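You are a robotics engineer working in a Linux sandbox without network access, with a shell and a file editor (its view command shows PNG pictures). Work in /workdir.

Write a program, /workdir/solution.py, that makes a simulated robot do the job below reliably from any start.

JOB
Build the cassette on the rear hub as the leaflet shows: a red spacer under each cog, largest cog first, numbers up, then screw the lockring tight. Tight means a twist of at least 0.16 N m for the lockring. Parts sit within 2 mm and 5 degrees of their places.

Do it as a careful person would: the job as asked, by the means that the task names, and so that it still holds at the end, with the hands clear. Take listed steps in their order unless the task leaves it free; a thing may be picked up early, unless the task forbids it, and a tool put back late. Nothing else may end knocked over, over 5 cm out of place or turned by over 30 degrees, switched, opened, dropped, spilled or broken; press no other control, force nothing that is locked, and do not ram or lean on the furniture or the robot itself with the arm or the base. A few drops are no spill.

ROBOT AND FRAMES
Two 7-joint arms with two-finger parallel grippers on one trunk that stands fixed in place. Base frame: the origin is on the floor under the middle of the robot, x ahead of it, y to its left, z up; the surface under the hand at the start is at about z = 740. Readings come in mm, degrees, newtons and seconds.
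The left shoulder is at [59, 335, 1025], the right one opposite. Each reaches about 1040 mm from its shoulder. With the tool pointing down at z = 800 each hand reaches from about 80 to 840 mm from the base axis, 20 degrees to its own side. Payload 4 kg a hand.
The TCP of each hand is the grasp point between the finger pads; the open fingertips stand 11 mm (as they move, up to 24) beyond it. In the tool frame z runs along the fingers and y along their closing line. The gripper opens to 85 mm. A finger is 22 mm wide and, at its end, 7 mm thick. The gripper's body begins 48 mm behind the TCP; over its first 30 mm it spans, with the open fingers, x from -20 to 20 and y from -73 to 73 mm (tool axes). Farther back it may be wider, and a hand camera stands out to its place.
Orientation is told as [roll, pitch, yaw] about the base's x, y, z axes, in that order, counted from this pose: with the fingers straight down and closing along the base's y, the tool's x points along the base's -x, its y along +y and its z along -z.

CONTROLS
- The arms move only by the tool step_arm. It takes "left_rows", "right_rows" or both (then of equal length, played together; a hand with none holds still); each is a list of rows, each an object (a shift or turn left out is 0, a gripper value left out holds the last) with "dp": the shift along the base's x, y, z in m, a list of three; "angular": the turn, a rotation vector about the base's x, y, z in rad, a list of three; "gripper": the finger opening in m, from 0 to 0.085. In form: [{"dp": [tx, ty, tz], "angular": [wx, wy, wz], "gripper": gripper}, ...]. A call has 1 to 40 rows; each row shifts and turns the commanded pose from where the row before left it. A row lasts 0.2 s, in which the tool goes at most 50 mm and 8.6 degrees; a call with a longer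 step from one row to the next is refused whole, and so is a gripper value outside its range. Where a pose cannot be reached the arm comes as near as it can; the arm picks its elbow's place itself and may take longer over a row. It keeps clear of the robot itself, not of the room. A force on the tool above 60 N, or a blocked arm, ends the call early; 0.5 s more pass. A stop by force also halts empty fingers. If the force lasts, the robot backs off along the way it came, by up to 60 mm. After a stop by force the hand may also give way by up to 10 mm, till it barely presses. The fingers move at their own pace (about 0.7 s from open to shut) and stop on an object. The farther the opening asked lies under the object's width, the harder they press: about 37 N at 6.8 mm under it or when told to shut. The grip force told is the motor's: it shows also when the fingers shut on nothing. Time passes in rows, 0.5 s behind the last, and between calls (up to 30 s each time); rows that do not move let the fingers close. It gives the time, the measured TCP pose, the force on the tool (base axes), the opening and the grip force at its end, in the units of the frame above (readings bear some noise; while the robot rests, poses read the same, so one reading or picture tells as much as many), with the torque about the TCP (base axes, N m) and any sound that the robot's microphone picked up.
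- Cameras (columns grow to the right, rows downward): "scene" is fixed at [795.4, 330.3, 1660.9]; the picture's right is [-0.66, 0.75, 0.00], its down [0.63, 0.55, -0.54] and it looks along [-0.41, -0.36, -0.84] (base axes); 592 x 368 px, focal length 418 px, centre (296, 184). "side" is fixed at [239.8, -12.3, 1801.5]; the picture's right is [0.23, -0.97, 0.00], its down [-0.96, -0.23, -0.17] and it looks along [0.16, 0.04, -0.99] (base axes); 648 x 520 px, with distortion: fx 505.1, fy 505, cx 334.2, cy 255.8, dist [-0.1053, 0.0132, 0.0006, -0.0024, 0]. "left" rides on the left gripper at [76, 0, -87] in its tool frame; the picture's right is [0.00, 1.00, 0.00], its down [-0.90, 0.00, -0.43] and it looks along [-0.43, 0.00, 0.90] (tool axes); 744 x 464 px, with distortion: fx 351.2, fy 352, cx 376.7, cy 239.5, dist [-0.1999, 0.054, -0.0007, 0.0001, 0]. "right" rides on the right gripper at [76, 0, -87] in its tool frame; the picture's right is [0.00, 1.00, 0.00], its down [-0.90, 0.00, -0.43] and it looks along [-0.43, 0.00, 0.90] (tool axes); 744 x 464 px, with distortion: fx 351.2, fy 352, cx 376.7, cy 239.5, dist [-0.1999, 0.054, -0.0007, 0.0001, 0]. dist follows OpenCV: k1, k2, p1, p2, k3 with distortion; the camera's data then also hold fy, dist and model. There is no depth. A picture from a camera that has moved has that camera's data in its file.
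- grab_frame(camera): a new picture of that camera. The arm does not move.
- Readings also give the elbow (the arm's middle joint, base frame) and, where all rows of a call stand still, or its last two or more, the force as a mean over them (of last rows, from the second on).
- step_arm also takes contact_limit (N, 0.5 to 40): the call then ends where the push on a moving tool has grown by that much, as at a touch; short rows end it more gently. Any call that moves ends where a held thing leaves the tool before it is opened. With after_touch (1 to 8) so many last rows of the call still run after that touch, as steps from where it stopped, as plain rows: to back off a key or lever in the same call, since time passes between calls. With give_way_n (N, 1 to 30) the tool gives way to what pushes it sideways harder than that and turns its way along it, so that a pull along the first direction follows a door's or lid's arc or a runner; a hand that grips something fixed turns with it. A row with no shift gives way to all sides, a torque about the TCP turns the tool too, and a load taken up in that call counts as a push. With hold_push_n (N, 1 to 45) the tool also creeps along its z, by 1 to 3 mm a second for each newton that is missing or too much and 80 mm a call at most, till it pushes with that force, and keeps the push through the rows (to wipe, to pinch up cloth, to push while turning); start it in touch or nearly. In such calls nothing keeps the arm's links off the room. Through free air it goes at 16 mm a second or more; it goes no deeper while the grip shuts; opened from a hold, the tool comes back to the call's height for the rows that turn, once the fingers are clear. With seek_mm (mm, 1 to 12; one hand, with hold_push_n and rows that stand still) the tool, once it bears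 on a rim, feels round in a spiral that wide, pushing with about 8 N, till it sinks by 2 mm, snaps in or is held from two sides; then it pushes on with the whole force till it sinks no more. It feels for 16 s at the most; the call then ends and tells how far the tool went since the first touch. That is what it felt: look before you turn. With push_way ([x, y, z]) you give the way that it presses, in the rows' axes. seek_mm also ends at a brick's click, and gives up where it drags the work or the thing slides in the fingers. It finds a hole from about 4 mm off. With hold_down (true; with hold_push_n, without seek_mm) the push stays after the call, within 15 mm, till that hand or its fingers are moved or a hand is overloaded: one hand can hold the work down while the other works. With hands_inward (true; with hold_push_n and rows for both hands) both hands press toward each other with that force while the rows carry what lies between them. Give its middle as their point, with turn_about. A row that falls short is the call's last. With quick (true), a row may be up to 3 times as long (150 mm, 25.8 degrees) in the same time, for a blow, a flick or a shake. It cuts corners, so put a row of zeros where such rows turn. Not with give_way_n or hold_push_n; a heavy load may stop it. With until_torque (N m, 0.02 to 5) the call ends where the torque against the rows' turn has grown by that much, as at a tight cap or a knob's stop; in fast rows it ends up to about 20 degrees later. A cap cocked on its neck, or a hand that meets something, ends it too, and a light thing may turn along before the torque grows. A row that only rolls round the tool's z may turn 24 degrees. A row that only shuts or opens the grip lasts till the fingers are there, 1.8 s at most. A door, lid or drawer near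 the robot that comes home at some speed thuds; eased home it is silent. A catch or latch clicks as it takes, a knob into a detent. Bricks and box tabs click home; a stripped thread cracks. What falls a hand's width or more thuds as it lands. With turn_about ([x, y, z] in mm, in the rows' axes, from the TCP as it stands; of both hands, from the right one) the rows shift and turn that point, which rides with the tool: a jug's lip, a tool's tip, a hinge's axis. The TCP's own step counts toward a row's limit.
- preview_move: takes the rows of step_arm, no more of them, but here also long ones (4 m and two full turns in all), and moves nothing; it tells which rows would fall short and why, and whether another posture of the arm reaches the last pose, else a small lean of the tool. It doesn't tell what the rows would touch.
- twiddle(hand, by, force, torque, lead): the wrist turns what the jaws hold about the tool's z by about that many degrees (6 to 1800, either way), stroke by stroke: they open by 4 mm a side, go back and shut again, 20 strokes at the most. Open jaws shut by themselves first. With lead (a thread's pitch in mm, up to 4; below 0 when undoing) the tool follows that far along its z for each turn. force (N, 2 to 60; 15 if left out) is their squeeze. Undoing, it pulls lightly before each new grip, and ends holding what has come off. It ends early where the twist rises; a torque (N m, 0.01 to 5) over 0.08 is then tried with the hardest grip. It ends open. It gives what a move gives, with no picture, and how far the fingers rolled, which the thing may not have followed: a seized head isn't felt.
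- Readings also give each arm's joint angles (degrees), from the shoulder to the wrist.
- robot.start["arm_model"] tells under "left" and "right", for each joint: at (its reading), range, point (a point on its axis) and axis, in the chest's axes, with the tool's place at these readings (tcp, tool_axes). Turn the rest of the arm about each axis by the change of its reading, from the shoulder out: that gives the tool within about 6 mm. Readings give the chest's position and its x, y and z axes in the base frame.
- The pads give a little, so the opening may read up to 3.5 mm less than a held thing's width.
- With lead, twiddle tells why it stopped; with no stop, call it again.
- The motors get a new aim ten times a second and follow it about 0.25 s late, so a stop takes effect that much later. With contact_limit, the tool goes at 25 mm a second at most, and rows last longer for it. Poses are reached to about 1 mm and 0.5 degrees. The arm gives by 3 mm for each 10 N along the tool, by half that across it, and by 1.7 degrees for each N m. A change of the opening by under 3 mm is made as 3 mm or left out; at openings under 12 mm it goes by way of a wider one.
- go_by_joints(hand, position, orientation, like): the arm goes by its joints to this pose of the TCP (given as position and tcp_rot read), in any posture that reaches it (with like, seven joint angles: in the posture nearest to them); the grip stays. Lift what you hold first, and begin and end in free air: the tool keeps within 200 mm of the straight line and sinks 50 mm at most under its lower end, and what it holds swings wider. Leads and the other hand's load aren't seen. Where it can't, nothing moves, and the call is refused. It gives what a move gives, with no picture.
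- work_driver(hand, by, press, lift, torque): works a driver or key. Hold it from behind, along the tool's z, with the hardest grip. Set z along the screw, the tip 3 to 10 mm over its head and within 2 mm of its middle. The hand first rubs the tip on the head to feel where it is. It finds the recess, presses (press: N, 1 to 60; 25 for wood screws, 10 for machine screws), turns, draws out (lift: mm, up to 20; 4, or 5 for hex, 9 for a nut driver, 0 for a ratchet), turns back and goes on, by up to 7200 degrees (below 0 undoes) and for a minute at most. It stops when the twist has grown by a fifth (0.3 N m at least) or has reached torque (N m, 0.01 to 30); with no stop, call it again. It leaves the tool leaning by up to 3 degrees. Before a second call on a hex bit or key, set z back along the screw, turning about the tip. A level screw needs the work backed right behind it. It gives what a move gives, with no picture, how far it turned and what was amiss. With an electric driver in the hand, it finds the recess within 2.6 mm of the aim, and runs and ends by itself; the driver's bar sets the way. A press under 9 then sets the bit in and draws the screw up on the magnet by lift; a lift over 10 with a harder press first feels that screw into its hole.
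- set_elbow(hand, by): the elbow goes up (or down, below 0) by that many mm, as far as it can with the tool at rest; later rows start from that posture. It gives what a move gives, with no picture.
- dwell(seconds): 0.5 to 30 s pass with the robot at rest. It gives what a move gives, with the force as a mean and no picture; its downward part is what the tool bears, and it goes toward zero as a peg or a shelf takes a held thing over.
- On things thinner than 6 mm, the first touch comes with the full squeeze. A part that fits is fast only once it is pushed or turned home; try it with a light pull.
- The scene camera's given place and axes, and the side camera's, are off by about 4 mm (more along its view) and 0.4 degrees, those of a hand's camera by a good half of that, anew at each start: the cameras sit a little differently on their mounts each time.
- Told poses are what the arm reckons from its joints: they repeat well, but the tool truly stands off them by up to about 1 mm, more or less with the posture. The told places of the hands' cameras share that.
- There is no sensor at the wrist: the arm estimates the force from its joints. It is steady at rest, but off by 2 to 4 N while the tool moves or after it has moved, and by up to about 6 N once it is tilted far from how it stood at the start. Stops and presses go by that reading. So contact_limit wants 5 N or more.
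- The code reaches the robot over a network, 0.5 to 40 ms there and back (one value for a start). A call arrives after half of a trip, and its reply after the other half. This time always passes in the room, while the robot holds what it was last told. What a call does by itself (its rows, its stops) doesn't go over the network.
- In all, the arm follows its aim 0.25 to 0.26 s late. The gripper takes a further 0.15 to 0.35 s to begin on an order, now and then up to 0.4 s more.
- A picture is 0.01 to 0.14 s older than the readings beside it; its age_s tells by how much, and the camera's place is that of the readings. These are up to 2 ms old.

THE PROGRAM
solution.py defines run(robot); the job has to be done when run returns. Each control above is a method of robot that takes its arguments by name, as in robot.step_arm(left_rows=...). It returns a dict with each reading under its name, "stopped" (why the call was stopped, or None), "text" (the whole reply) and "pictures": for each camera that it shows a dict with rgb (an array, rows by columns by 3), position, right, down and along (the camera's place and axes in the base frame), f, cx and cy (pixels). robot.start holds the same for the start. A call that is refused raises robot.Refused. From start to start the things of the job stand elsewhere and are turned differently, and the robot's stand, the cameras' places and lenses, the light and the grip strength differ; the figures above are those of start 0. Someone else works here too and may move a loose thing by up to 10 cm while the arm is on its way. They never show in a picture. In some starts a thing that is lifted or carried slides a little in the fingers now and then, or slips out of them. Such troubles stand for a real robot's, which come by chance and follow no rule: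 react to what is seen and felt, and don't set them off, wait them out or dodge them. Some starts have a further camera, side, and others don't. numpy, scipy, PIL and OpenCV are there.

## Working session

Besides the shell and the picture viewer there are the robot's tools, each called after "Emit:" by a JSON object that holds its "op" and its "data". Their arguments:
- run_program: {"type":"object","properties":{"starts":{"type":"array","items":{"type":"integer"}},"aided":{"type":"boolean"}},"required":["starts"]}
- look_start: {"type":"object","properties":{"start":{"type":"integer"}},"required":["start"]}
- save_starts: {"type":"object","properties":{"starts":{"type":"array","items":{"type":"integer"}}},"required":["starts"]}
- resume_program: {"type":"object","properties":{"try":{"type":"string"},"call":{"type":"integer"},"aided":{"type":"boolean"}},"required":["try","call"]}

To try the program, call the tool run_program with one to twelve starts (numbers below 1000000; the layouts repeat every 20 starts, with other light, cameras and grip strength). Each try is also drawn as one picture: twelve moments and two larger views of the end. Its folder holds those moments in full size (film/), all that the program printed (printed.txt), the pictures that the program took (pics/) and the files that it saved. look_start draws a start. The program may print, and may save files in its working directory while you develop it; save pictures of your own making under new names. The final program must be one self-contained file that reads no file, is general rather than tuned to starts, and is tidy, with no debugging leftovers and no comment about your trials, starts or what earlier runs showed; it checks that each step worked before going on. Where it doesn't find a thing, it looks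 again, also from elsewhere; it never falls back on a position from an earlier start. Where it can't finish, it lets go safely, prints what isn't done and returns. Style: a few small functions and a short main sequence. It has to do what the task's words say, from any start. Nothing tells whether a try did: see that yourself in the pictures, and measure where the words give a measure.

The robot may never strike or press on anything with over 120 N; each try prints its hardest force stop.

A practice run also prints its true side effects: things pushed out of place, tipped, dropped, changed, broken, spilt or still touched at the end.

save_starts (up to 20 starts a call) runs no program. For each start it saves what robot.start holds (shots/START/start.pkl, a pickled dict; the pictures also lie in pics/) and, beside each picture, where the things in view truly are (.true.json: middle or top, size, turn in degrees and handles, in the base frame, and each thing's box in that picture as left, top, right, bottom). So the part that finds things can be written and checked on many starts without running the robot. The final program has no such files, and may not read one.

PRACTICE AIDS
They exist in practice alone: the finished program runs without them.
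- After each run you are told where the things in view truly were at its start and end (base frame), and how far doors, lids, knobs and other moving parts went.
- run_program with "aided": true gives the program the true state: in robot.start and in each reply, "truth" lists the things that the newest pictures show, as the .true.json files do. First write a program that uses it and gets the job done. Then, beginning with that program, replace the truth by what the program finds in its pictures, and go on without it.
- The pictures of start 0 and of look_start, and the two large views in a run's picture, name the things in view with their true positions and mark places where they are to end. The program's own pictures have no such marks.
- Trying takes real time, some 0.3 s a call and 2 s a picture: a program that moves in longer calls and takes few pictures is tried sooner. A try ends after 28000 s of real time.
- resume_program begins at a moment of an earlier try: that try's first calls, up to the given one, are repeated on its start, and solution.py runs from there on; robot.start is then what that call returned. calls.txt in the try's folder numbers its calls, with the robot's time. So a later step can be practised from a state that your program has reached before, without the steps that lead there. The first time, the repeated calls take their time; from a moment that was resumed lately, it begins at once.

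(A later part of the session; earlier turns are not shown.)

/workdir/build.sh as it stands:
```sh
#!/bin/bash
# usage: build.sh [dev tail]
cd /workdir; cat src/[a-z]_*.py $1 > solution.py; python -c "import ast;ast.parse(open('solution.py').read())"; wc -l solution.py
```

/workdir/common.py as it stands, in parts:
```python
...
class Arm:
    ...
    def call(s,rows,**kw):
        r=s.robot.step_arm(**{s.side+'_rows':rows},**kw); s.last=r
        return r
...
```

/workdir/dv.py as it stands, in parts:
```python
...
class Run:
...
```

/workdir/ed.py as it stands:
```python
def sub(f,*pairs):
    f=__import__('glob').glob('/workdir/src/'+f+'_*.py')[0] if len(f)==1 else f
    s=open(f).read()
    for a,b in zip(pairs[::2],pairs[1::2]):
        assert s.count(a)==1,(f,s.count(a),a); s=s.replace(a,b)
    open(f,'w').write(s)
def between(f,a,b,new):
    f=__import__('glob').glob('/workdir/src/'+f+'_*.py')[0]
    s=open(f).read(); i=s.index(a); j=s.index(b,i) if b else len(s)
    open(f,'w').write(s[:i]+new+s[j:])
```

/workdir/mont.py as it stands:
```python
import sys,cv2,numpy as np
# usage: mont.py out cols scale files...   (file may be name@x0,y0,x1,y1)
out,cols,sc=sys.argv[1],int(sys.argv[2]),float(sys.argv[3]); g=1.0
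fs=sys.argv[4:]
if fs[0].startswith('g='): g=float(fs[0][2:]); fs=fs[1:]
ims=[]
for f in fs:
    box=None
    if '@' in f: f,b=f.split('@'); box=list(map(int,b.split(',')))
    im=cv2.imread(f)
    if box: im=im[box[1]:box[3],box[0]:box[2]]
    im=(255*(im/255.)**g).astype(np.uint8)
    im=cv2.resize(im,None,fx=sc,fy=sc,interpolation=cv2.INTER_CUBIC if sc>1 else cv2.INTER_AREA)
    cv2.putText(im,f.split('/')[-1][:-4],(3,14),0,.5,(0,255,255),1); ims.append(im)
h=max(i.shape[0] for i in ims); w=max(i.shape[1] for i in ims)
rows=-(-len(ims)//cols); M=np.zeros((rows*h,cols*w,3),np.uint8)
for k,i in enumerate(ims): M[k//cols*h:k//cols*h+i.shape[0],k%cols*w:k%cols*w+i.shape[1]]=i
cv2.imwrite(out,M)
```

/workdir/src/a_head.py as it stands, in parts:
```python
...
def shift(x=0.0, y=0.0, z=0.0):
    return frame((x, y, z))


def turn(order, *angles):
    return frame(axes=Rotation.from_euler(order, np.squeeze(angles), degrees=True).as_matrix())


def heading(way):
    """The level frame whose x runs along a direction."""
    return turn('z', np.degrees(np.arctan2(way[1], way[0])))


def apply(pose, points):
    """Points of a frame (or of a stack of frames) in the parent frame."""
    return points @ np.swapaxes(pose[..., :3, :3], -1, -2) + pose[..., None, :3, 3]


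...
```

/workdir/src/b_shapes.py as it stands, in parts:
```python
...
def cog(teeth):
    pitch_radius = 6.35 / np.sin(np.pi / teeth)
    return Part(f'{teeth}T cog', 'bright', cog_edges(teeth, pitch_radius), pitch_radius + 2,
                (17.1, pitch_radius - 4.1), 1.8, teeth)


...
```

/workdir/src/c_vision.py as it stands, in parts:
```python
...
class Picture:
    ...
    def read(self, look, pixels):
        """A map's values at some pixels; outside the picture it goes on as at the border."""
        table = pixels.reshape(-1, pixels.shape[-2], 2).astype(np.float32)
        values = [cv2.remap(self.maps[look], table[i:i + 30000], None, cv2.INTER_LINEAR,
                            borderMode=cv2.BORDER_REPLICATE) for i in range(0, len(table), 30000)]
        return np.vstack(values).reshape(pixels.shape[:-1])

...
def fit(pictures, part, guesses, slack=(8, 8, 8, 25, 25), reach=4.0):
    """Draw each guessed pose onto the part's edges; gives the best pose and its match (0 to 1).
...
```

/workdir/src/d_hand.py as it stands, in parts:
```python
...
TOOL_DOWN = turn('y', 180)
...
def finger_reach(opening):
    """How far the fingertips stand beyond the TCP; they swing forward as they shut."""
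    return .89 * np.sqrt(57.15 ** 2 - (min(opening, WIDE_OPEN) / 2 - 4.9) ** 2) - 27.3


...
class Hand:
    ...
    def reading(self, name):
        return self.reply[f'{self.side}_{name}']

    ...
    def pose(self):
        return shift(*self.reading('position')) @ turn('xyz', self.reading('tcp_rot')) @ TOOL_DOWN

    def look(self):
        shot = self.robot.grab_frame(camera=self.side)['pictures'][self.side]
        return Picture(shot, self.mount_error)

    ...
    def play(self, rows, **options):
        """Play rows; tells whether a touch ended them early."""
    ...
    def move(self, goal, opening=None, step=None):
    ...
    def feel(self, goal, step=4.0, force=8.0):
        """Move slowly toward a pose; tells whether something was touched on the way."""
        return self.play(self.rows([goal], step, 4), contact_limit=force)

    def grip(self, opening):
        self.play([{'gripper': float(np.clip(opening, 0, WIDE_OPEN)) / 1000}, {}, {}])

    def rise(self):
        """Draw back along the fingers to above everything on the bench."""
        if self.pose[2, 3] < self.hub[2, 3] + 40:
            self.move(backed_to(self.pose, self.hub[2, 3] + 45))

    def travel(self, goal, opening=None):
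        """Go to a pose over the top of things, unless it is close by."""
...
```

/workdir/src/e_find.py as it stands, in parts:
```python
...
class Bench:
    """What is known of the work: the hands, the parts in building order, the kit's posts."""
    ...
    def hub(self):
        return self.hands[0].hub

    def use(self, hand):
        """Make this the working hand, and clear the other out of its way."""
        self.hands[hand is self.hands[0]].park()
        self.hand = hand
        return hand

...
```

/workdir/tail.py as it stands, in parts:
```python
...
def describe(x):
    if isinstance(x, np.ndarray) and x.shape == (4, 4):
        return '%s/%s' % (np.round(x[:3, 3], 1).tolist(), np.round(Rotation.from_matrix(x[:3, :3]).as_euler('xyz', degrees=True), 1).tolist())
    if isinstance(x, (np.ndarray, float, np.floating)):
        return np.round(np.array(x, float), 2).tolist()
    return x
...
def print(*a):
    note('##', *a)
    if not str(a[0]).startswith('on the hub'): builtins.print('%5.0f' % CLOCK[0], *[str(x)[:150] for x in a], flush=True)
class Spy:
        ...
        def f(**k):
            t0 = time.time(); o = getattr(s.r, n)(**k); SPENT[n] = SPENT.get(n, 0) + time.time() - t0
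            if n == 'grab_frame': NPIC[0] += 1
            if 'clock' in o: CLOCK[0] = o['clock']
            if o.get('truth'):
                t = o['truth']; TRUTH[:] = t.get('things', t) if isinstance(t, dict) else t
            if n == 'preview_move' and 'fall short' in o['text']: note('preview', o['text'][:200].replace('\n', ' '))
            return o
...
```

```bash
cd /workdir && cat > solution.py <<'EOF'
import numpy as np, time
def run(robot):
    def p(tag,o): print(tag,o['clock'],o['right_position'],o['right_tcp_rot'],o['right_contact_force'],o['right_ft_torque'],o['right_finger_gap'],o['right_grip_force'],o['stopped'])
    p('start',robot.start)
    robot.grab_frame(camera='right')
    for g in (79.5,76.3,73,69.8,66,60):
        o=robot.step_arm(right_rows=[{'gripper':g/1000},{},{}]); p(g,o)
        if g in(76.3,69.8,60): robot.grab_frame(camera='right')
    o=robot.step_arm(right_rows=[{'dp':[0,0,.004]}]*5+[{}]); p('up',o); robot.grab_frame(camera='right')
EOF
```

```text
(no output)
```

Emit:
{"op": "resume_program", "data": {"try": "033_start40", "call": 80}}

```text
start 40: the program ran to its end; ended at 168 s after 12 calls; force stops 0; side effects: none; picture: runs/034_start40/film.png
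truly, at the start (base frame, mm): cassette spacer middle [374.0, 207.0, 755.0], turned -90.0 degrees; twenty-one-tooth cog middle [570.0, 186.0, 761.0], turned -90.0 degrees; cassette spacer middle [374.0, 138.0, 755.0], turned -90.0 degrees; nineteen-tooth cog middle [635.0, 90.0, 761.0], turned -90.0 degrees; cassette spacer middle [374.0, 69.0, 755.0], turned -90.0 degrees; seventeen-tooth cog middle [635.0, -88.0, 761.0], turned -90.0 degrees; cassette spacer middle [374.0, 0.0, 755.0], turned -90.0 degrees; sixteen-tooth cog middle [568.0, -190.0, 761.0], turned -90.0 degrees; cassette spacer middle [374.0, -69.0, 755.0], turned -90.0 degrees; fifteen-tooth cog middle [458.0, 198.0, 761.0], turned -90.0 degrees; cassette spacer middle [374.0, -138.0, 755.0], turned -90.0 degrees; fourteen-tooth cog middle [462.0, 103.0, 761.0], turned -90.0 degrees; cassette spacer middle [374.0, -207.0, 755.0], turned -90.0 degrees; thirteen-tooth cog middle [462.0, -103.0, 761.0], turned -90.0 degrees; cassette spacer middle [442.0, 0.0, 755.0], turned -90.0 degrees; twelve-tooth cog middle [458.0, -198.0, 761.0], turned -90.0 degrees
truly, at the end (base frame, mm): cassette spacer middle [374.0, 207.0, 755.0], turned -90.0 degrees; twenty-one-tooth cog middle [570.0, 186.0, 761.0], turned -90.0 degrees; cassette spacer middle [374.0, 138.0, 755.0], turned -90.0 degrees; nineteen-tooth cog middle [635.0, 90.0, 761.0], turned -90.0 degrees; cassette spacer middle [374.0, 69.0, 755.0], turned -90.0 degrees; seventeen-tooth cog middle [548.0, 90.0, 745.0], turned 40.0 degrees; cassette spacer middle [374.0, 0.0, 755.0], turned -90.0 degrees; sixteen-tooth cog middle [568.0, -190.0, 761.0], turned -90.0 degrees; cassette spacer middle [374.0, -69.0, 755.0], turned -90.0 degrees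; fifteen-tooth cog middle [458.0, 198.0, 761.0], turned -90.0 degrees; cassette spacer middle [374.0, -138.0, 755.0], turned -90.0 degrees; fourteen-tooth cog middle [462.0, 103.0, 761.0], turned -90.0 degrees; cassette spacer middle [374.0, -207.0, 755.0], turned -90.0 degrees; thirteen-tooth cog middle [462.0, -103.0, 761.0], turned -90.0 degrees; cassette spacer middle [442.0, 0.0, 755.0], turned -90.0 degrees; twelve-tooth cog middle [458.0, -198.0, 761.0], turned -90.0 degrees
start 157.1 [547.7, 94.0, 754.8] [0.1, 0.1, -49.9] [0.0, -1.3, 4.5] [-0.19, 0.03, 0.07] 85.1 0.3 None
79.5 158.5 [547.3, 94.0, 756.8] [0.0, 0.0, -49.9] [-1.1, -4.1, 8.0] [0.1, 0.05, 0.05] 80.5 3.6 None
76.3 159.7 [547.4, 93.7, 758.2] [0.0, 0.0, -49.9] [2.1, -1.1, 0.9] [0.16, 0.05, -0.01] 76.6 0.4 stopped in row 1 (right hand): the held thing left the tool; the commanded pose is now the measured one
73 161.3 [547.4, 94.3, 759.5] [0.0, 0.0, -49.8] [1.8, 0.0, 5.4] [-0.03, 0.14, 0.03] 72.9 3.3 None
69.8 162.9 [548.0, 94.6, 761.4] [-0.3, -0.1, -49.9] [2.2, 0.6, -1.0] [-0.05, 0.07, -0.08] 71.3 0.2 stopped in row 3 (right hand): the held thing left the tool; the commanded pose is now the measured one
66 164.5 [548.2, 94.6, 762.9] [-0.3, -0.1, -49.9] [3.4, 0.5, 2.6] [0.04, 0.21, -0.12] 66.0 0.1 None
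60 165.9 [548.7, 94.8, 764.4] [-0.2, -0.1, -49.9] [1.8, 0.3, 3.8] [-0.05, 0.13, -0.14] 60.4 0.4 None
up 167.7 [548.3, 94.4, 781.9] [-0.3, 0.0, -49.9] [1.9, -0.6, -0.5] [0.28, 0.11, -0.02] 60.1 0.1 None
```

```bash
cd /workdir && python mont.py v/a.png 4 0.52 $(ls runs/034*/pics/*right.png | tail -4) 2>&1 | tail -1; cat > solution.py <<'EOF'
import numpy as np, time
def reach(o): return .89*np.sqrt(57.15**2-(min(o,85)/2-4.9)**2)-27.3
def run(robot):
    S={'o':robot.start}
    def p(tag,o): print(tag,o['right_position'],o['right_tcp_rot'][:2],o['right_contact_force'],o['right_finger_gap'],o['right_grip_force'],(o['stopped'] or '')[:50])
    def do(rows,tag=None,**k):
        S['o']=robot.step_arm(right_rows=rows,**k)
        if tag: p(tag,S['o'])
    def to(z,n=3,**k):
        d=np.array([547.8,93.0,z])-S['o']['right_position']; do([{'dp':list(d/1000/n)}]*n+[{}],**k)
    def reset(g):
        do([{'gripper':.085},{},{}]); to(775); do([{'gripper':g/1000},{},{}]); to(775)
    def lift():
        do([{'dp':[0,0,.004]}]*5+[{}],'   up')
    for name,g,press,close in (('A',77,10,62),('B',77,25,62),('C',77,25,69.5),('D',77,2,69.5)):
        reset(g); to(744.3+reach(g)-press*.3,6,tag=name); do([{'gripper':close/1000},{},{}],'  shut'); 
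        if S['o']['stopped']: do([{'gripper':close/1000},{},{}],'  again')
        lift()
        if S['o']['right_grip_force']>8: robot.grab_frame(camera='right'); to(761,5)
    for n in (10,25):
        reset(79); to(744.3+reach(79),6); do([{},{},{},{'gripper':.062},{},{},{},{},{}],'hold %d'%n,hold_push_n=n); lift()
        if S['o']['right_grip_force']>8: robot.grab_frame(camera='right'); to(761,5)
    reset(85)
EOF
```

```text
(no output)
```

View /workdir/v/a.png

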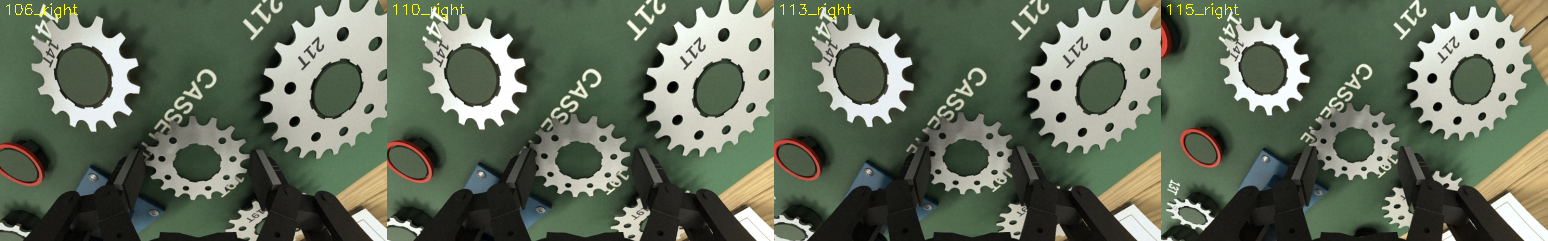

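Emit:
{"op": "resume_program", "data": {"try": "033_start40", "call": 80}}

```text
start 40: the program ran to its end; ended at 235 s after 49 calls; force stops 0; side effects: none; picture: runs/035_start40/film.png
truly, at the start (base frame, mm): cassette spacer middle [374.0, 207.0, 755.0], turned -90.0 degrees; twenty-one-tooth cog middle [570.0, 186.0, 761.0], turned -90.0 degrees; cassette spacer middle [374.0, 138.0, 755.0], turned -90.0 degrees; nineteen-tooth cog middle [635.0, 90.0, 761.0], turned -90.0 degrees; cassette spacer middle [374.0, 69.0, 755.0], turned -90.0 degrees; seventeen-tooth cog middle [635.0, -88.0, 761.0], turned -90.0 degrees; cassette spacer middle [374.0, 0.0, 755.0], turned -90.0 degrees; sixteen-tooth cog middle [568.0, -190.0, 761.0], turned -90.0 degrees; cassette spacer middle [374.0, -69.0, 755.0], turned -90.0 degrees; fifteen-tooth cog middle [458.0, 198.0, 761.0], turned -90.0 degrees; cassette spacer middle [374.0, -138.0, 755.0], turned -90.0 degrees; fourteen-tooth cog middle [462.0, 103.0, 761.0], turned -90.0 degrees; cassette spacer middle [374.0, -207.0, 755.0], turned -90.0 degrees; thirteen-tooth cog middle [462.0, -103.0, 761.0], turned -90.0 degrees; cassette spacer middle [442.0, 0.0, 755.0], turned -90.0 degrees; twelve-tooth cog middle [458.0, -198.0, 761.0], turned -90.0 degrees
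truly, at the end (base frame, mm): cassette spacer middle [374.0, 207.0, 755.0], turned -90.0 degrees; twenty-one-tooth cog middle [570.0, 186.0, 761.0], turned -90.0 degrees; cassette spacer middle [374.0, 138.0, 755.0], turned -90.0 degrees; nineteen-tooth cog middle [635.0, 90.0, 761.0], turned -90.0 degrees; cassette spacer middle [374.0, 69.0, 755.0], turned -90.0 degrees; seventeen-tooth cog middle [548.0, 90.0, 745.0], turned 39.0 degrees; cassette spacer middle [374.0, 0.0, 755.0], turned -90.0 degrees; sixteen-tooth cog middle [568.0, -190.0, 761.0], turned -90.0 degrees; cassette spacer middle [374.0, -69.0, 755.0], turned -90.0 degrees; fifteen-tooth cog middle [458.0, 198.0, 761.0], turned -90.0 degrees; cassette spacer middle [374.0, -138.0, 755.0], turned -90.0 degrees; fourteen-tooth cog middle [462.0, 103.0, 761.0], turned -90.0 degrees; cassette spacer middle [374.0, -207.0, 755.0], turned -90.0 degrees; thirteen-tooth cog middle [462.0, -103.0, 761.0], turned -90.0 degrees; cassette spacer middle [442.0, 0.0, 755.0], turned -90.0 degrees; twelve-tooth cog middle [458.0, -198.0, 761.0], turned -90.0 degrees
A [548.2, 93.5, 757.9] [0.1, -0.1] [-0.1, -2.4, 6.0] 77.9 2.5 
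  shut [548.7, 95.0, 764.2] [0.3, -0.3] [0.3, 0.0, 0.2] 63.4 0.7 stopped in row 3 (right hand): the held thing left
  again [548.8, 94.9, 764.3] [0.1, -0.3] [0.7, 0.0, 0.5] 62.0 0.0 
   up [548.6, 94.9, 784.1] [0.1, -0.3] [1.2, 0.2, -0.3] 62.0 0.2 
B [548.0, 93.2, 757.5] [0.0, -0.1] [-1.2, -2.5, 10.6] 77.9 4.2 
  shut [550.5, 94.7, 763.6] [0.2, -0.1] [3.8, 1.5, 5.2] 63.4 2.7 stopped in row 3 (right hand): the held thing left
  again [550.4, 94.7, 763.6] [0.2, -0.1] [3.1, 1.4, 5.5] 63.4 3.4 
   up [549.7, 93.6, 779.5] [0.3, -0.1] [2.7, -0.1, 1.2] 62.0 0.1 
C [546.8, 92.3, 757.7] [-0.2, -0.1] [-2.7, -1.8, 11.9] 78.9 6.3 
  shut [550.0, 94.7, 761.2] [0.4, -0.2] [2.4, 0.6, 3.1] 70.0 0.2 stopped in row 3 (right hand): the held thing left
  again [550.2, 94.8, 761.4] [0.4, -0.3] [2.6, 0.7, 3.1] 70.0 0.5 
   up [549.4, 94.1, 779.7] [0.5, -0.3] [1.2, -1.1, 0.0] 69.6 0.1 
D [548.1, 92.3, 758.0] [0.5, -0.3] [2.3, -0.2, 1.4] 77.2 0.1 
  shut [548.5, 92.7, 761.7] [0.1, -0.3] [-0.9, -1.7, 6.6] 70.0 2.8 
   up [548.4, 92.5, 777.9] [0.5, -0.3] [2.4, 0.7, 1.3] 69.3 0.1 
hold 10 [548.8, 94.2, 764.0] [0.3, 0.0] [0.7, -0.6, 10.0] 60.7 4.2 
   up [547.6, 92.8, 764.7] [0.0, -0.1] [1.8, -0.8, 1.3] 63.7 0.0 stopped in row 3 (right hand): the held thing left
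hold 25 [550.7, 96.2, 762.4] [-0.5, -0.3] [2.7, -0.3, 24.9] 65.3 20.9 
   up [550.7, 96.5, 763.9] [-1.1, 0.0] [1.7, -1.2, 0.9] 60.7 1.3 stopped in row 2 (right hand): the held thing left
```

```bash
cd /workdir && cat > solution.py <<'EOF'
import numpy as np, time
def reach(o): return .89*np.sqrt(57.15**2-(min(o,85)/2-4.9)**2)-27.3
def run(robot):
    S={'o':robot.start}
    def p(tag,o): print(tag,o['right_position'],o['right_contact_force'],o['right_finger_gap'],o['right_grip_force'],(o['stopped'] or '')[:50])
    def do(rows,tag=None,**k):
        S['o']=robot.step_arm(right_rows=rows,**k)
        if tag: p(tag,S['o'])
    def to(z,n=3,**k):
        d=np.array([547.8,93.0,z])-S['o']['right_position']; do([{'dp':list(d/1000/n)}]*n+[{}],**k)
    def reset(g):
        do([{'gripper':.085},{},{}]); to(775); do([{'gripper':g/1000},{},{}]); to(775)
    for close,press in ((73.6,1.5),(73.1,1.5),(72.6,1.5),(72.1,1.5),(71.5,1.5),(72.6,3.5),(72.1,3.5)):
        reset(78); to(744.3+reach(73)-press,6); do([{'gripper':close/1000},{},{}],'shut %s %s'%(close,press))
        if S['o']['stopped']: do([{'gripper':close/1000},{},{}],'  again')
        do([{'dp':[0,0,.002]}]*6+[{}],'   up'); robot.grab_frame(camera='right'); to(760.5,5)
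    reset(85)
EOF
```

```text
(no output)
```

Emit:
{"op": "resume_program", "data": {"try": "033_start40", "call": 80}}

```text
start 40: the program ran to its end; ended at 253 s after 67 calls; force stops 0; side effects: none; picture: runs/036_start40/film.png
truly, at the start (base frame, mm): cassette spacer middle [374.0, 207.0, 755.0], turned -90.0 degrees; twenty-one-tooth cog middle [570.0, 186.0, 761.0], turned -90.0 degrees; cassette spacer middle [374.0, 138.0, 755.0], turned -90.0 degrees; nineteen-tooth cog middle [635.0, 90.0, 761.0], turned -90.0 degrees; cassette spacer middle [374.0, 69.0, 755.0], turned -90.0 degrees; seventeen-tooth cog middle [635.0, -88.0, 761.0], turned -90.0 degrees; cassette spacer middle [374.0, 0.0, 755.0], turned -90.0 degrees; sixteen-tooth cog middle [568.0, -190.0, 761.0], turned -90.0 degrees; cassette spacer middle [374.0, -69.0, 755.0], turned -90.0 degrees; fifteen-tooth cog middle [458.0, 198.0, 761.0], turned -90.0 degrees; cassette spacer middle [374.0, -138.0, 755.0], turned -90.0 degrees; fourteen-tooth cog middle [462.0, 103.0, 761.0], turned -90.0 degrees; cassette spacer middle [374.0, -207.0, 755.0], turned -90.0 degrees; thirteen-tooth cog middle [462.0, -103.0, 761.0], turned -90.0 degrees; cassette spacer middle [442.0, 0.0, 755.0], turned -90.0 degrees; twelve-tooth cog middle [458.0, -198.0, 761.0], turned -90.0 degrees
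truly, at the end (base frame, mm): cassette spacer middle [374.0, 207.0, 755.0], turned -90.0 degrees; twenty-one-tooth cog middle [570.0, 186.0, 761.0], turned -90.0 degrees; cassette spacer middle [374.0, 138.0, 755.0], turned -90.0 degrees; nineteen-tooth cog middle [635.0, 90.0, 761.0], turned -90.0 degrees; cassette spacer middle [374.0, 69.0, 755.0], turned -90.0 degrees; seventeen-tooth cog middle [549.0, 90.0, 745.0], turned 40.0 degrees; cassette spacer middle [374.0, 0.0, 755.0], turned -90.0 degrees; sixteen-tooth cog middle [568.0, -190.0, 761.0], turned -90.0 degrees; cassette spacer middle [374.0, -69.0, 755.0], turned -90.0 degrees; fifteen-tooth cog middle [458.0, 198.0, 761.0], turned -90.0 degrees; cassette spacer middle [374.0, -138.0, 755.0], turned -90.0 degrees; fourteen-tooth cog middle [462.0, 103.0, 761.0], turned -90.0 degrees; cassette spacer middle [374.0, -207.0, 755.0], turned -90.0 degrees; thirteen-tooth cog middle [462.0, -103.0, 761.0], turned -90.0 degrees; cassette spacer middle [442.0, 0.0, 755.0], turned -90.0 degrees; twelve-tooth cog middle [458.0, -198.0, 761.0], turned -90.0 degrees
shut 73.6 1.5 [547.2, 94.2, 759.1] [-1.3, -2.9, 3.4] 73.9 1.9 
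   up [547.5, 93.9, 769.2] [1.5, -0.9, -0.9] 73.6 0.0 
shut 73.1 1.5 [548.3, 93.5, 759.5] [1.5, 0.1, 3.0] 73.6 0.2 
   up [548.1, 93.3, 770.2] [0.7, 0.8, 0.3] 73.3 0.0 
shut 72.6 1.5 [548.3, 93.4, 759.3] [2.5, -1.3, 3.7] 73.6 1.2 
   up [547.6, 93.3, 769.5] [2.6, -0.7, 0.1] 73.3 0.1 
shut 72.1 1.5 [548.0, 93.3, 759.6] [1.4, 0.7, 1.8] 72.9 1.2 
   up [548.1, 93.6, 770.3] [1.6, -2.0, 0.6] 72.3 0.0 
shut 71.5 1.5 [548.1, 93.0, 760.9] [1.1, -0.6, 4.4] 71.6 2.2 
   up [547.8, 92.7, 769.6] [0.6, -0.3, -0.4] 71.3 0.0 
shut 72.6 3.5 [548.7, 93.0, 759.2] [1.7, 1.2, 5.0] 72.9 1.8 
   up [548.4, 92.8, 768.9] [0.7, 0.5, -0.5] 72.3 0.0 
shut 72.1 3.5 [548.7, 94.7, 761.5] [2.7, 0.2, 8.9] 70.3 5.9 
   up [548.2, 93.6, 766.3] [1.0, -1.9, 0.3] 72.3 0.1 stopped in row 6 (right hand): the held thing left
```

```bash
cd /workdir && python - <<'EOF'
import cv2,glob,numpy as np
a=cv2.imread(sorted(glob.glob('runs/029*/pics/*.png'),key=lambda f:int(f.split('/')[-1].split('_')[0]))[4+76])
b=cv2.imread('start0/pics/000_left.png')
c=cv2.imread(sorted(glob.glob('runs/036*/pics/*right.png'))[-1])
print(a.shape)
g=lambda x:(255*(x/255)**.5).astype(np.uint8)
out=[cv2.resize(g(i[250:430,x:x+130]),None,fx=4,fy=4,interpolation=cv2.INTER_CUBIC) for i,x in ((a,220),(b,170),(c,200))]
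cv2.imwrite('v/a.png',np.hstack(out))
EOF
```

```text
(464, 744, 3)
```

View /workdir/v/a.png

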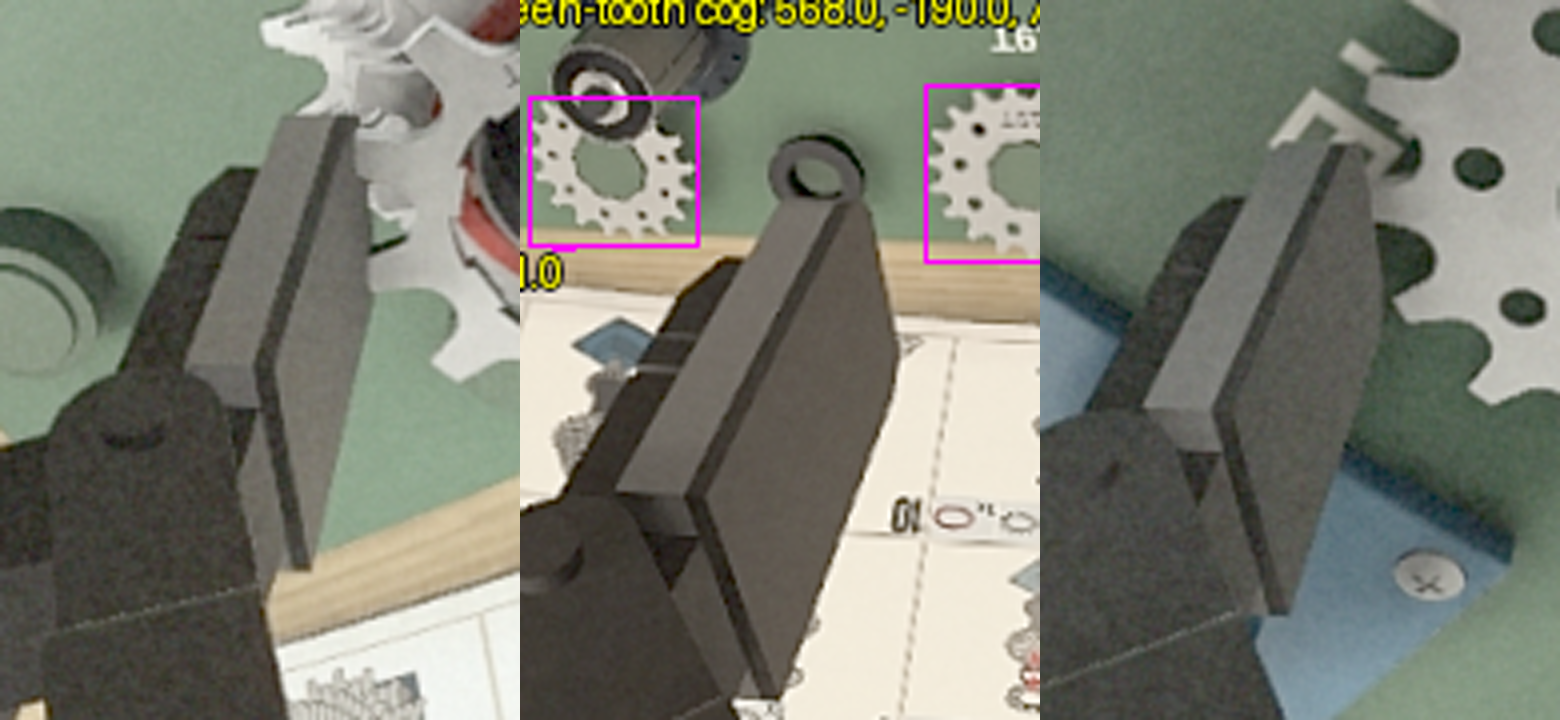

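```bash
cd /workdir && cat > mkres.py <<'EOF'
# usage: mkres.py RUN x.py  -> solution.py whose _run gets a Bench calibrated as in RUN
import sys,subprocess
exec(open('dv.py').read())
R=Run(sys.argv[1]+'*')
t='''
def resumed(robot):
    robot.start=dict(robot.start); robot.start['arm_model']={s:{'point':[0,[59,335*g,0]]} for s,g in (('left',1),('right',-1))}
    bench=Bench(robot)
    for h in bench.hands: h.hub=np.array(%r[h.side]); h.mount_error=np.array(%r[h.side])
    return bench
'''%({k:v.round(5).tolist() for k,v in R.hub.items()},{k:v.round(6).tolist() for k,v in R.mount.items()})
open('tail.py','w').write(open('dev.py').read()+t+open(sys.argv[2]).read()); subprocess.call(['./build.sh','tail.py'])
EOF
cat > x2.py <<'EOF'
def _run(robot):
    bench=resumed(robot); h=bench.hands[1]; part=cog(17); part.pose=shift(547.8,93.7,746.3)@turn('z',-18.2)
    def p(tag): builtins.print(tag,describe(h.pose@TOOL_DOWN),h.reading('contact_force'),h.reading('finger_gap'),h.reading('grip_force'))
    def shut(g):
        for k in range(3):
            try: return h.grip(g)
            except Trouble: builtins.print('  (left)')
    def lift():
        try: h.move(shift(z=15)@h.pose,step=3)
        except Trouble: builtins.print('  (left)')
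        p('   up'); pic=h.look(); T,m=fit([pic],part,[part.pose,shift(z=14)@part.pose]); builtins.print('   cog',describe(T),round(m,2))
        if T[2,3]>754: h.feel(shift(z=-15)@h.pose,2,6)
        T[2,3]=746.3; part.pose=shift(*T[:3,3])@heading(T[:,0])
    h.move(shift(z=25)@h.pose,85)
    for lean in (30,45,60):
        w=72.9; face=part.pose@turn('z',round((130+18.2)/(180/17))*180/17)
        tool=face@shift(z=-1.8)@turn('y',lean)@TOOL_DOWN
        side=11 if apply(tool,np.array([[11,0,0]]))[0,2]<tool[2,3] else -11
        tool=tool@shift(-side,0,-finger_reach(w))
        builtins.print('lean',lean,describe(tool[:3,2]),describe(tool[:3,0]))
        h.travel(shift(z=30)@tool,78); h.grip(78); h.feel(shift(z=-6)@tool,2,5); p('touch'); shut(62); p(' shut'); lift(); shut(85); h.move(shift(z=30)@h.pose)
    tool=part.pose@turn('z',-20)@shift(z=-1.8+finger_reach(8))@TOOL_DOWN
    h.travel(shift(z=30)@tool,0); shut(0); h.feel(shift(z=-6)@tool,2,5); p('inside'); h.play([{'dp':[0,0,-.001]}]); shut(18); p(' open'); lift()
    shut(0); h.rise()
EOF
python mkres.py 033 x2.py
```

```text
1027 solution.py
```

Emit:
{"op": "resume_program", "data": {"try": "033_start40", "call": 80}}

```text
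start 40: the program crashed; ended at 165 s after 4 calls; force stops 0; side effects: none; picture: runs/037_start40/film.png
truly, at the start (base frame, mm): cassette spacer middle [374.0, 207.0, 755.0], turned -90.0 degrees; twenty-one-tooth cog middle [570.0, 186.0, 761.0], turned -90.0 degrees; cassette spacer middle [374.0, 138.0, 755.0], turned -90.0 degrees; nineteen-tooth cog middle [635.0, 90.0, 761.0], turned -90.0 degrees; cassette spacer middle [374.0, 69.0, 755.0], turned -90.0 degrees; seventeen-tooth cog middle [635.0, -88.0, 761.0], turned -90.0 degrees; cassette spacer middle [374.0, 0.0, 755.0], turned -90.0 degrees; sixteen-tooth cog middle [568.0, -190.0, 761.0], turned -90.0 degrees; cassette spacer middle [374.0, -69.0, 755.0], turned -90.0 degrees; fifteen-tooth cog middle [458.0, 198.0, 761.0], turned -90.0 degrees; cassette spacer middle [374.0, -138.0, 755.0], turned -90.0 degrees; fourteen-tooth cog middle [462.0, 103.0, 761.0], turned -90.0 degrees; cassette spacer middle [374.0, -207.0, 755.0], turned -90.0 degrees; thirteen-tooth cog middle [462.0, -103.0, 761.0], turned -90.0 degrees; cassette spacer middle [442.0, 0.0, 755.0], turned -90.0 degrees; twelve-tooth cog middle [458.0, -198.0, 761.0], turned -90.0 degrees
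truly, at the end (base frame, mm): cassette spacer middle [374.0, 207.0, 755.0], turned -90.0 degrees; twenty-one-tooth cog middle [570.0, 186.0, 761.0], turned -90.0 degrees; cassette spacer middle [374.0, 138.0, 755.0], turned -90.0 degrees; nineteen-tooth cog middle [635.0, 90.0, 761.0], turned -90.0 degrees; cassette spacer middle [374.0, 69.0, 755.0], turned -90.0 degrees; seventeen-tooth cog middle [549.0, 91.0, 745.0], turned 40.0 degrees; cassette spacer middle [374.0, 0.0, 755.0], turned -90.0 degrees; sixteen-tooth cog middle [568.0, -190.0, 761.0], turned -90.0 degrees; cassette spacer middle [374.0, -69.0, 755.0], turned -90.0 degrees; fifteen-tooth cog middle [458.0, 198.0, 761.0], turned -90.0 degrees; cassette spacer middle [374.0, -138.0, 755.0], turned -90.0 degrees; fourteen-tooth cog middle [462.0, 103.0, 761.0], turned -90.0 degrees; cassette spacer middle [374.0, -207.0, 755.0], turned -90.0 degrees; thirteen-tooth cog middle [462.0, -103.0, 761.0], turned -90.0 degrees; cassette spacer middle [442.0, 0.0, 755.0], turned -90.0 degrees; twelve-tooth cog middle [458.0, -198.0, 761.0], turned -90.0 degrees
lean 30 [0.32, -0.38, -0.87] [0.56, -0.66, 0.5]
Traceback (most recent call last):
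  File "solution.py", line 997, in run
    _run(Spy(robot)); builtins.print('sim %.0f s, real %.0f s, %d pictures' % (CLOCK[0], time.time() - T0, NPIC[0]), {k: round(v) for k, v in SPENT.items()})
    ~~~~^^^^^^^^^^^^
  File "solution.py", line 1024, in _run
    h.travel(shift(z=30)@tool,78); h.grip(78); h.feel(shift(z=-6)@tool,2,5); p('touch'); shut(62); p(' shut'); lift(); shut(85); h.move(shift(z=30)@h.pose)
    ~~~~~~~~^^^^^^^^^^^^^^^^^^^^^
  File "solution.py", line 378, in travel
    self.move(backed_to(goal, self.hub[2, 3] + 45), opening)
    ~~~~~~~~~^^^^^^^^^^^^^^^^^^^^^^^^^^^^^^^^^^^^^^^^^^^^^^^
  File "solution.py", line 358, in move
    raise Trouble(f'the {self.side} hand fell short of its goal')
<run_path>.Trouble: the right hand fell short of its goal
```

```bash
cd /workdir && python - <<'EOF'
from ed import *
sub('x2.py',"    h.move(shift(z=25)@h.pose,85)\n","    h.move(shift(z=25)@h.pose,85); h=bench.use(bench.hands[0]); part.pose=shift(548.6,91.7,746)@turn('z',-18.2)\n")
EOF
python mkres.py 033 x2.py
```

```text
1027 solution.py
```

Emit:
{"op": "resume_program", "data": {"try": "033_start40", "call": 80}}

```text
start 40: the program crashed; ended at 206 s after 27 calls; force stops 0; side effects: none; picture: runs/038_start40/film.png
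truly, at the start (base frame, mm): cassette spacer middle [374.0, 207.0, 755.0], turned -90.0 degrees; twenty-one-tooth cog middle [570.0, 186.0, 761.0], turned -90.0 degrees; cassette spacer middle [374.0, 138.0, 755.0], turned -90.0 degrees; nineteen-tooth cog middle [635.0, 90.0, 761.0], turned -90.0 degrees; cassette spacer middle [374.0, 69.0, 755.0], turned -90.0 degrees; seventeen-tooth cog middle [635.0, -88.0, 761.0], turned -90.0 degrees; cassette spacer middle [374.0, 0.0, 755.0], turned -90.0 degrees; sixteen-tooth cog middle [568.0, -190.0, 761.0], turned -90.0 degrees; cassette spacer middle [374.0, -69.0, 755.0], turned -90.0 degrees; fifteen-tooth cog middle [458.0, 198.0, 761.0], turned -90.0 degrees; cassette spacer middle [374.0, -138.0, 755.0], turned -90.0 degrees; fourteen-tooth cog middle [462.0, 103.0, 761.0], turned -90.0 degrees; cassette spacer middle [374.0, -207.0, 755.0], turned -90.0 degrees; thirteen-tooth cog middle [462.0, -103.0, 761.0], turned -90.0 degrees; cassette spacer middle [442.0, 0.0, 755.0], turned -90.0 degrees; twelve-tooth cog middle [458.0, -198.0, 761.0], turned -90.0 degrees
truly, at the end (base frame, mm): cassette spacer middle [374.0, 207.0, 755.0], turned -90.0 degrees; twenty-one-tooth cog middle [570.0, 186.0, 761.0], turned -90.0 degrees; cassette spacer middle [374.0, 138.0, 755.0], turned -90.0 degrees; nineteen-tooth cog middle [635.0, 90.0, 761.0], turned -90.0 degrees; cassette spacer middle [374.0, 69.0, 755.0], turned -90.0 degrees; seventeen-tooth cog middle [550.0, 83.0, 745.0], turned 42.0 degrees; cassette spacer middle [374.0, 0.0, 755.0], turned -90.0 degrees; sixteen-tooth cog middle [568.0, -190.0, 761.0], turned -90.0 degrees; cassette spacer middle [374.0, -69.0, 755.0], turned -90.0 degrees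; fifteen-tooth cog middle [458.0, 198.0, 761.0], turned -90.0 degrees; cassette spacer middle [374.0, -138.0, 755.0], turned -90.0 degrees; fourteen-tooth cog middle [462.0, 103.0, 761.0], turned -90.0 degrees; cassette spacer middle [374.0, -207.0, 755.0], turned -90.0 degrees; thirteen-tooth cog middle [462.0, -103.0, 761.0], turned -90.0 degrees; cassette spacer middle [442.0, 0.0, 755.0], turned -90.0 degrees; twelve-tooth cog middle [458.0, -198.0, 761.0], turned -90.0 degrees
lean 30 [0.32, -0.38, -0.87] [0.56, -0.66, 0.5]
touch [550.8, 90.1, 761.1]/[0.0, 29.9, 130.0] [-0.1, 1.0, 0.3] 78.5 0.2
 shut [551.1, 90.1, 763.1]/[0.0, 30.0, 130.0] [-0.3, 1.7, 4.1] 72.9 37.1
  (left)
   up [550.5, 90.0, 775.7]/[0.0, 29.9, 130.0] [1.5, 1.7, -0.8] 62.4 0.1
   cog [548.9, 93.2, 756.7]/[-17.2, 14.2, -15.2] 0.26
lean 45 [0.48, -0.52, -0.71] [0.48, -0.52, 0.71]
touch [547.4, 95.3, 762.8]/[0.5, 45.0, 133.4] [0.4, 1.1, 1.5] 78.5 0.3
  (left)
 shut [547.3, 95.1, 766.7]/[0.5, 45.5, 133.3] [0.7, 0.6, 0.5] 62.4 0.0
   up [547.3, 95.2, 781.6]/[0.5, 45.5, 133.3] [1.5, 0.8, -0.4] 62.4 0.1
   cog [549.4, 94.9, 743.7]/[-16.7, -2.1, -17.1] 0.22
lean 60 [0.57, -0.65, -0.5] [0.33, -0.38, 0.87]
Traceback (most recent call last):
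  File "solution.py", line 997, in run
    _run(Spy(robot)); builtins.print('sim %.0f s, real %.0f s, %d pictures' % (CLOCK[0], time.time() - T0, NPIC[0]), {k: round(v) for k, v in SPENT.items()})
    ~~~~^^^^^^^^^^^^
  File "solution.py", line 1024, in _run
    h.travel(shift(z=30)@tool,78); h.grip(78); h.feel(shift(z=-6)@tool,2,5); p('touch'); shut(62); p(' shut'); lift(); shut(85); h.move(shift(z=30)@h.pose)
    ~~~~~~~~^^^^^^^^^^^^^^^^^^^^^
  File "solution.py", line 378, in travel
    self.move(backed_to(goal, self.hub[2, 3] + 45), opening)
    ~~~~~~~~~^^^^^^^^^^^^^^^^^^^^^^^^^^^^^^^^^^^^^^^^^^^^^^^
  File "solution.py", line 358, in move
    raise Trouble(f'the {self.side} hand fell short of its goal')
<run_path>.Trouble: the left hand fell short of its goal
```

```bash
cd /workdir; ls; wc -l src/*.py; cat build.sh; cat dev.py; cat mkres.py
```

```text
build.sh
common.py
dev.py
dv.py
e1.py
e10.py
e11.py
e12.py
e13.py
e14.py
e15.py
e16.py
e17.py
e18.py
e2.py
e3.py
e4.py
e5.py
e6.py
e7.py
e8.py
e9.py
ed.py
edit1.py
edit2.py
edit3.py
geo.py
inhand.pkl
mk.sh
mkres.py
mont.py
pics
runs
shots
solution.py
src
start0
t1.py
t2.py
t3.py
t4.py
t5.py
t6.py
t7.py
t8.py
t9.py
tail.py
v
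x1.py
x2.py
   63 src/a_head.py
   57 src/b_shapes.py
  133 src/c_vision.py
  133 src/d_hand.py
  195 src/e_find.py
  101 src/f_grasp.py
  281 src/g_steps.py
  963 total
#!/bin/bash
# usage: build.sh [dev tail]
cd /workdir; cat src/[a-z]_*.py $1 > solution.py; python -c "import ast;ast.parse(open('solution.py').read())"; wc -l solution.py


# ======== dev
import time, pickle, builtins
SPENT = {}; LOG = open('log.txt', 'w'); TRUTH = []; CLOCK = [0]; NPIC = [0]; T0 = time.time()
def describe(x):
    if isinstance(x, np.ndarray) and x.shape == (4, 4):
        return '%s/%s' % (np.round(x[:3, 3], 1).tolist(), np.round(Rotation.from_matrix(x[:3, :3]).as_euler('xyz', degrees=True), 1).tolist())
    if isinstance(x, (np.ndarray, float, np.floating)):
        return np.round(np.array(x, float), 2).tolist()
    return x
def note(*a):
    extra = []
    if a[0] in ('examine',) and TRUTH:
        t = min(TRUTH, key=lambda t: np.linalg.norm(np.array(t['centre']) - a[2][:3, 3])); extra = ['TRUE', t['name'][:9], t['centre'], t['yaw'], t['tilt']]
    builtins.print('%5.0f p%d' % (CLOCK[0], NPIC[0]), *[describe(x) for x in a], *extra, file=LOG, flush=True)
def print(*a):
    note('##', *a)
    if not str(a[0]).startswith('on the hub'): builtins.print('%5.0f' % CLOCK[0], *[str(x)[:150] for x in a], flush=True)
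class Spy:
    def __init__(s, r): s.r = r; s.start = r.start; s.Refused = r.Refused
    def __getattr__(s, n):
        def f(**k):
            t0 = time.time(); o = getattr(s.r, n)(**k); SPENT[n] = SPENT.get(n, 0) + time.time() - t0
            if n == 'grab_frame': NPIC[0] += 1
            if 'clock' in o: CLOCK[0] = o['clock']
            if o.get('truth'):
                t = o['truth']; TRUTH[:] = t.get('things', t) if isinstance(t, dict) else t
            if n == 'preview_move' and 'fall short' in o['text']: note('preview', o['text'][:200].replace('\n', ' '))
            return o
        return f
_run = run
def run(robot):
    _run(Spy(robot)); builtins.print('sim %.0f s, real %.0f s, %d pictures' % (CLOCK[0], time.time() - T0, NPIC[0]), {k: round(v) for k, v in SPENT.items()})
# usage: mkres.py RUN x.py  -> solution.py whose _run gets a Bench calibrated as in RUN
import sys,subprocess
exec(open('dv.py').read())
R=Run(sys.argv[1]+'*')
t='''
def resumed(robot):
    robot.start=dict(robot.start); robot.start['arm_model']={s:{'point':[0,[59,335*g,0]]} for s,g in (('left',1),('right',-1))}
    bench=Bench(robot)
    for h in bench.hands: h.hub=np.array(%r[h.side]); h.mount_error=np.array(%r[h.side])
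    return bench
'''%({k:v.round(5).tolist() for k,v in R.hub.items()},{k:v.round(6).tolist() for k,v in R.mount.items()})
open('tail.py','w').write(open('dev.py').read()+t+open(sys.argv[2]).read()); subprocess.call(['./build.sh','tail.py'])
```

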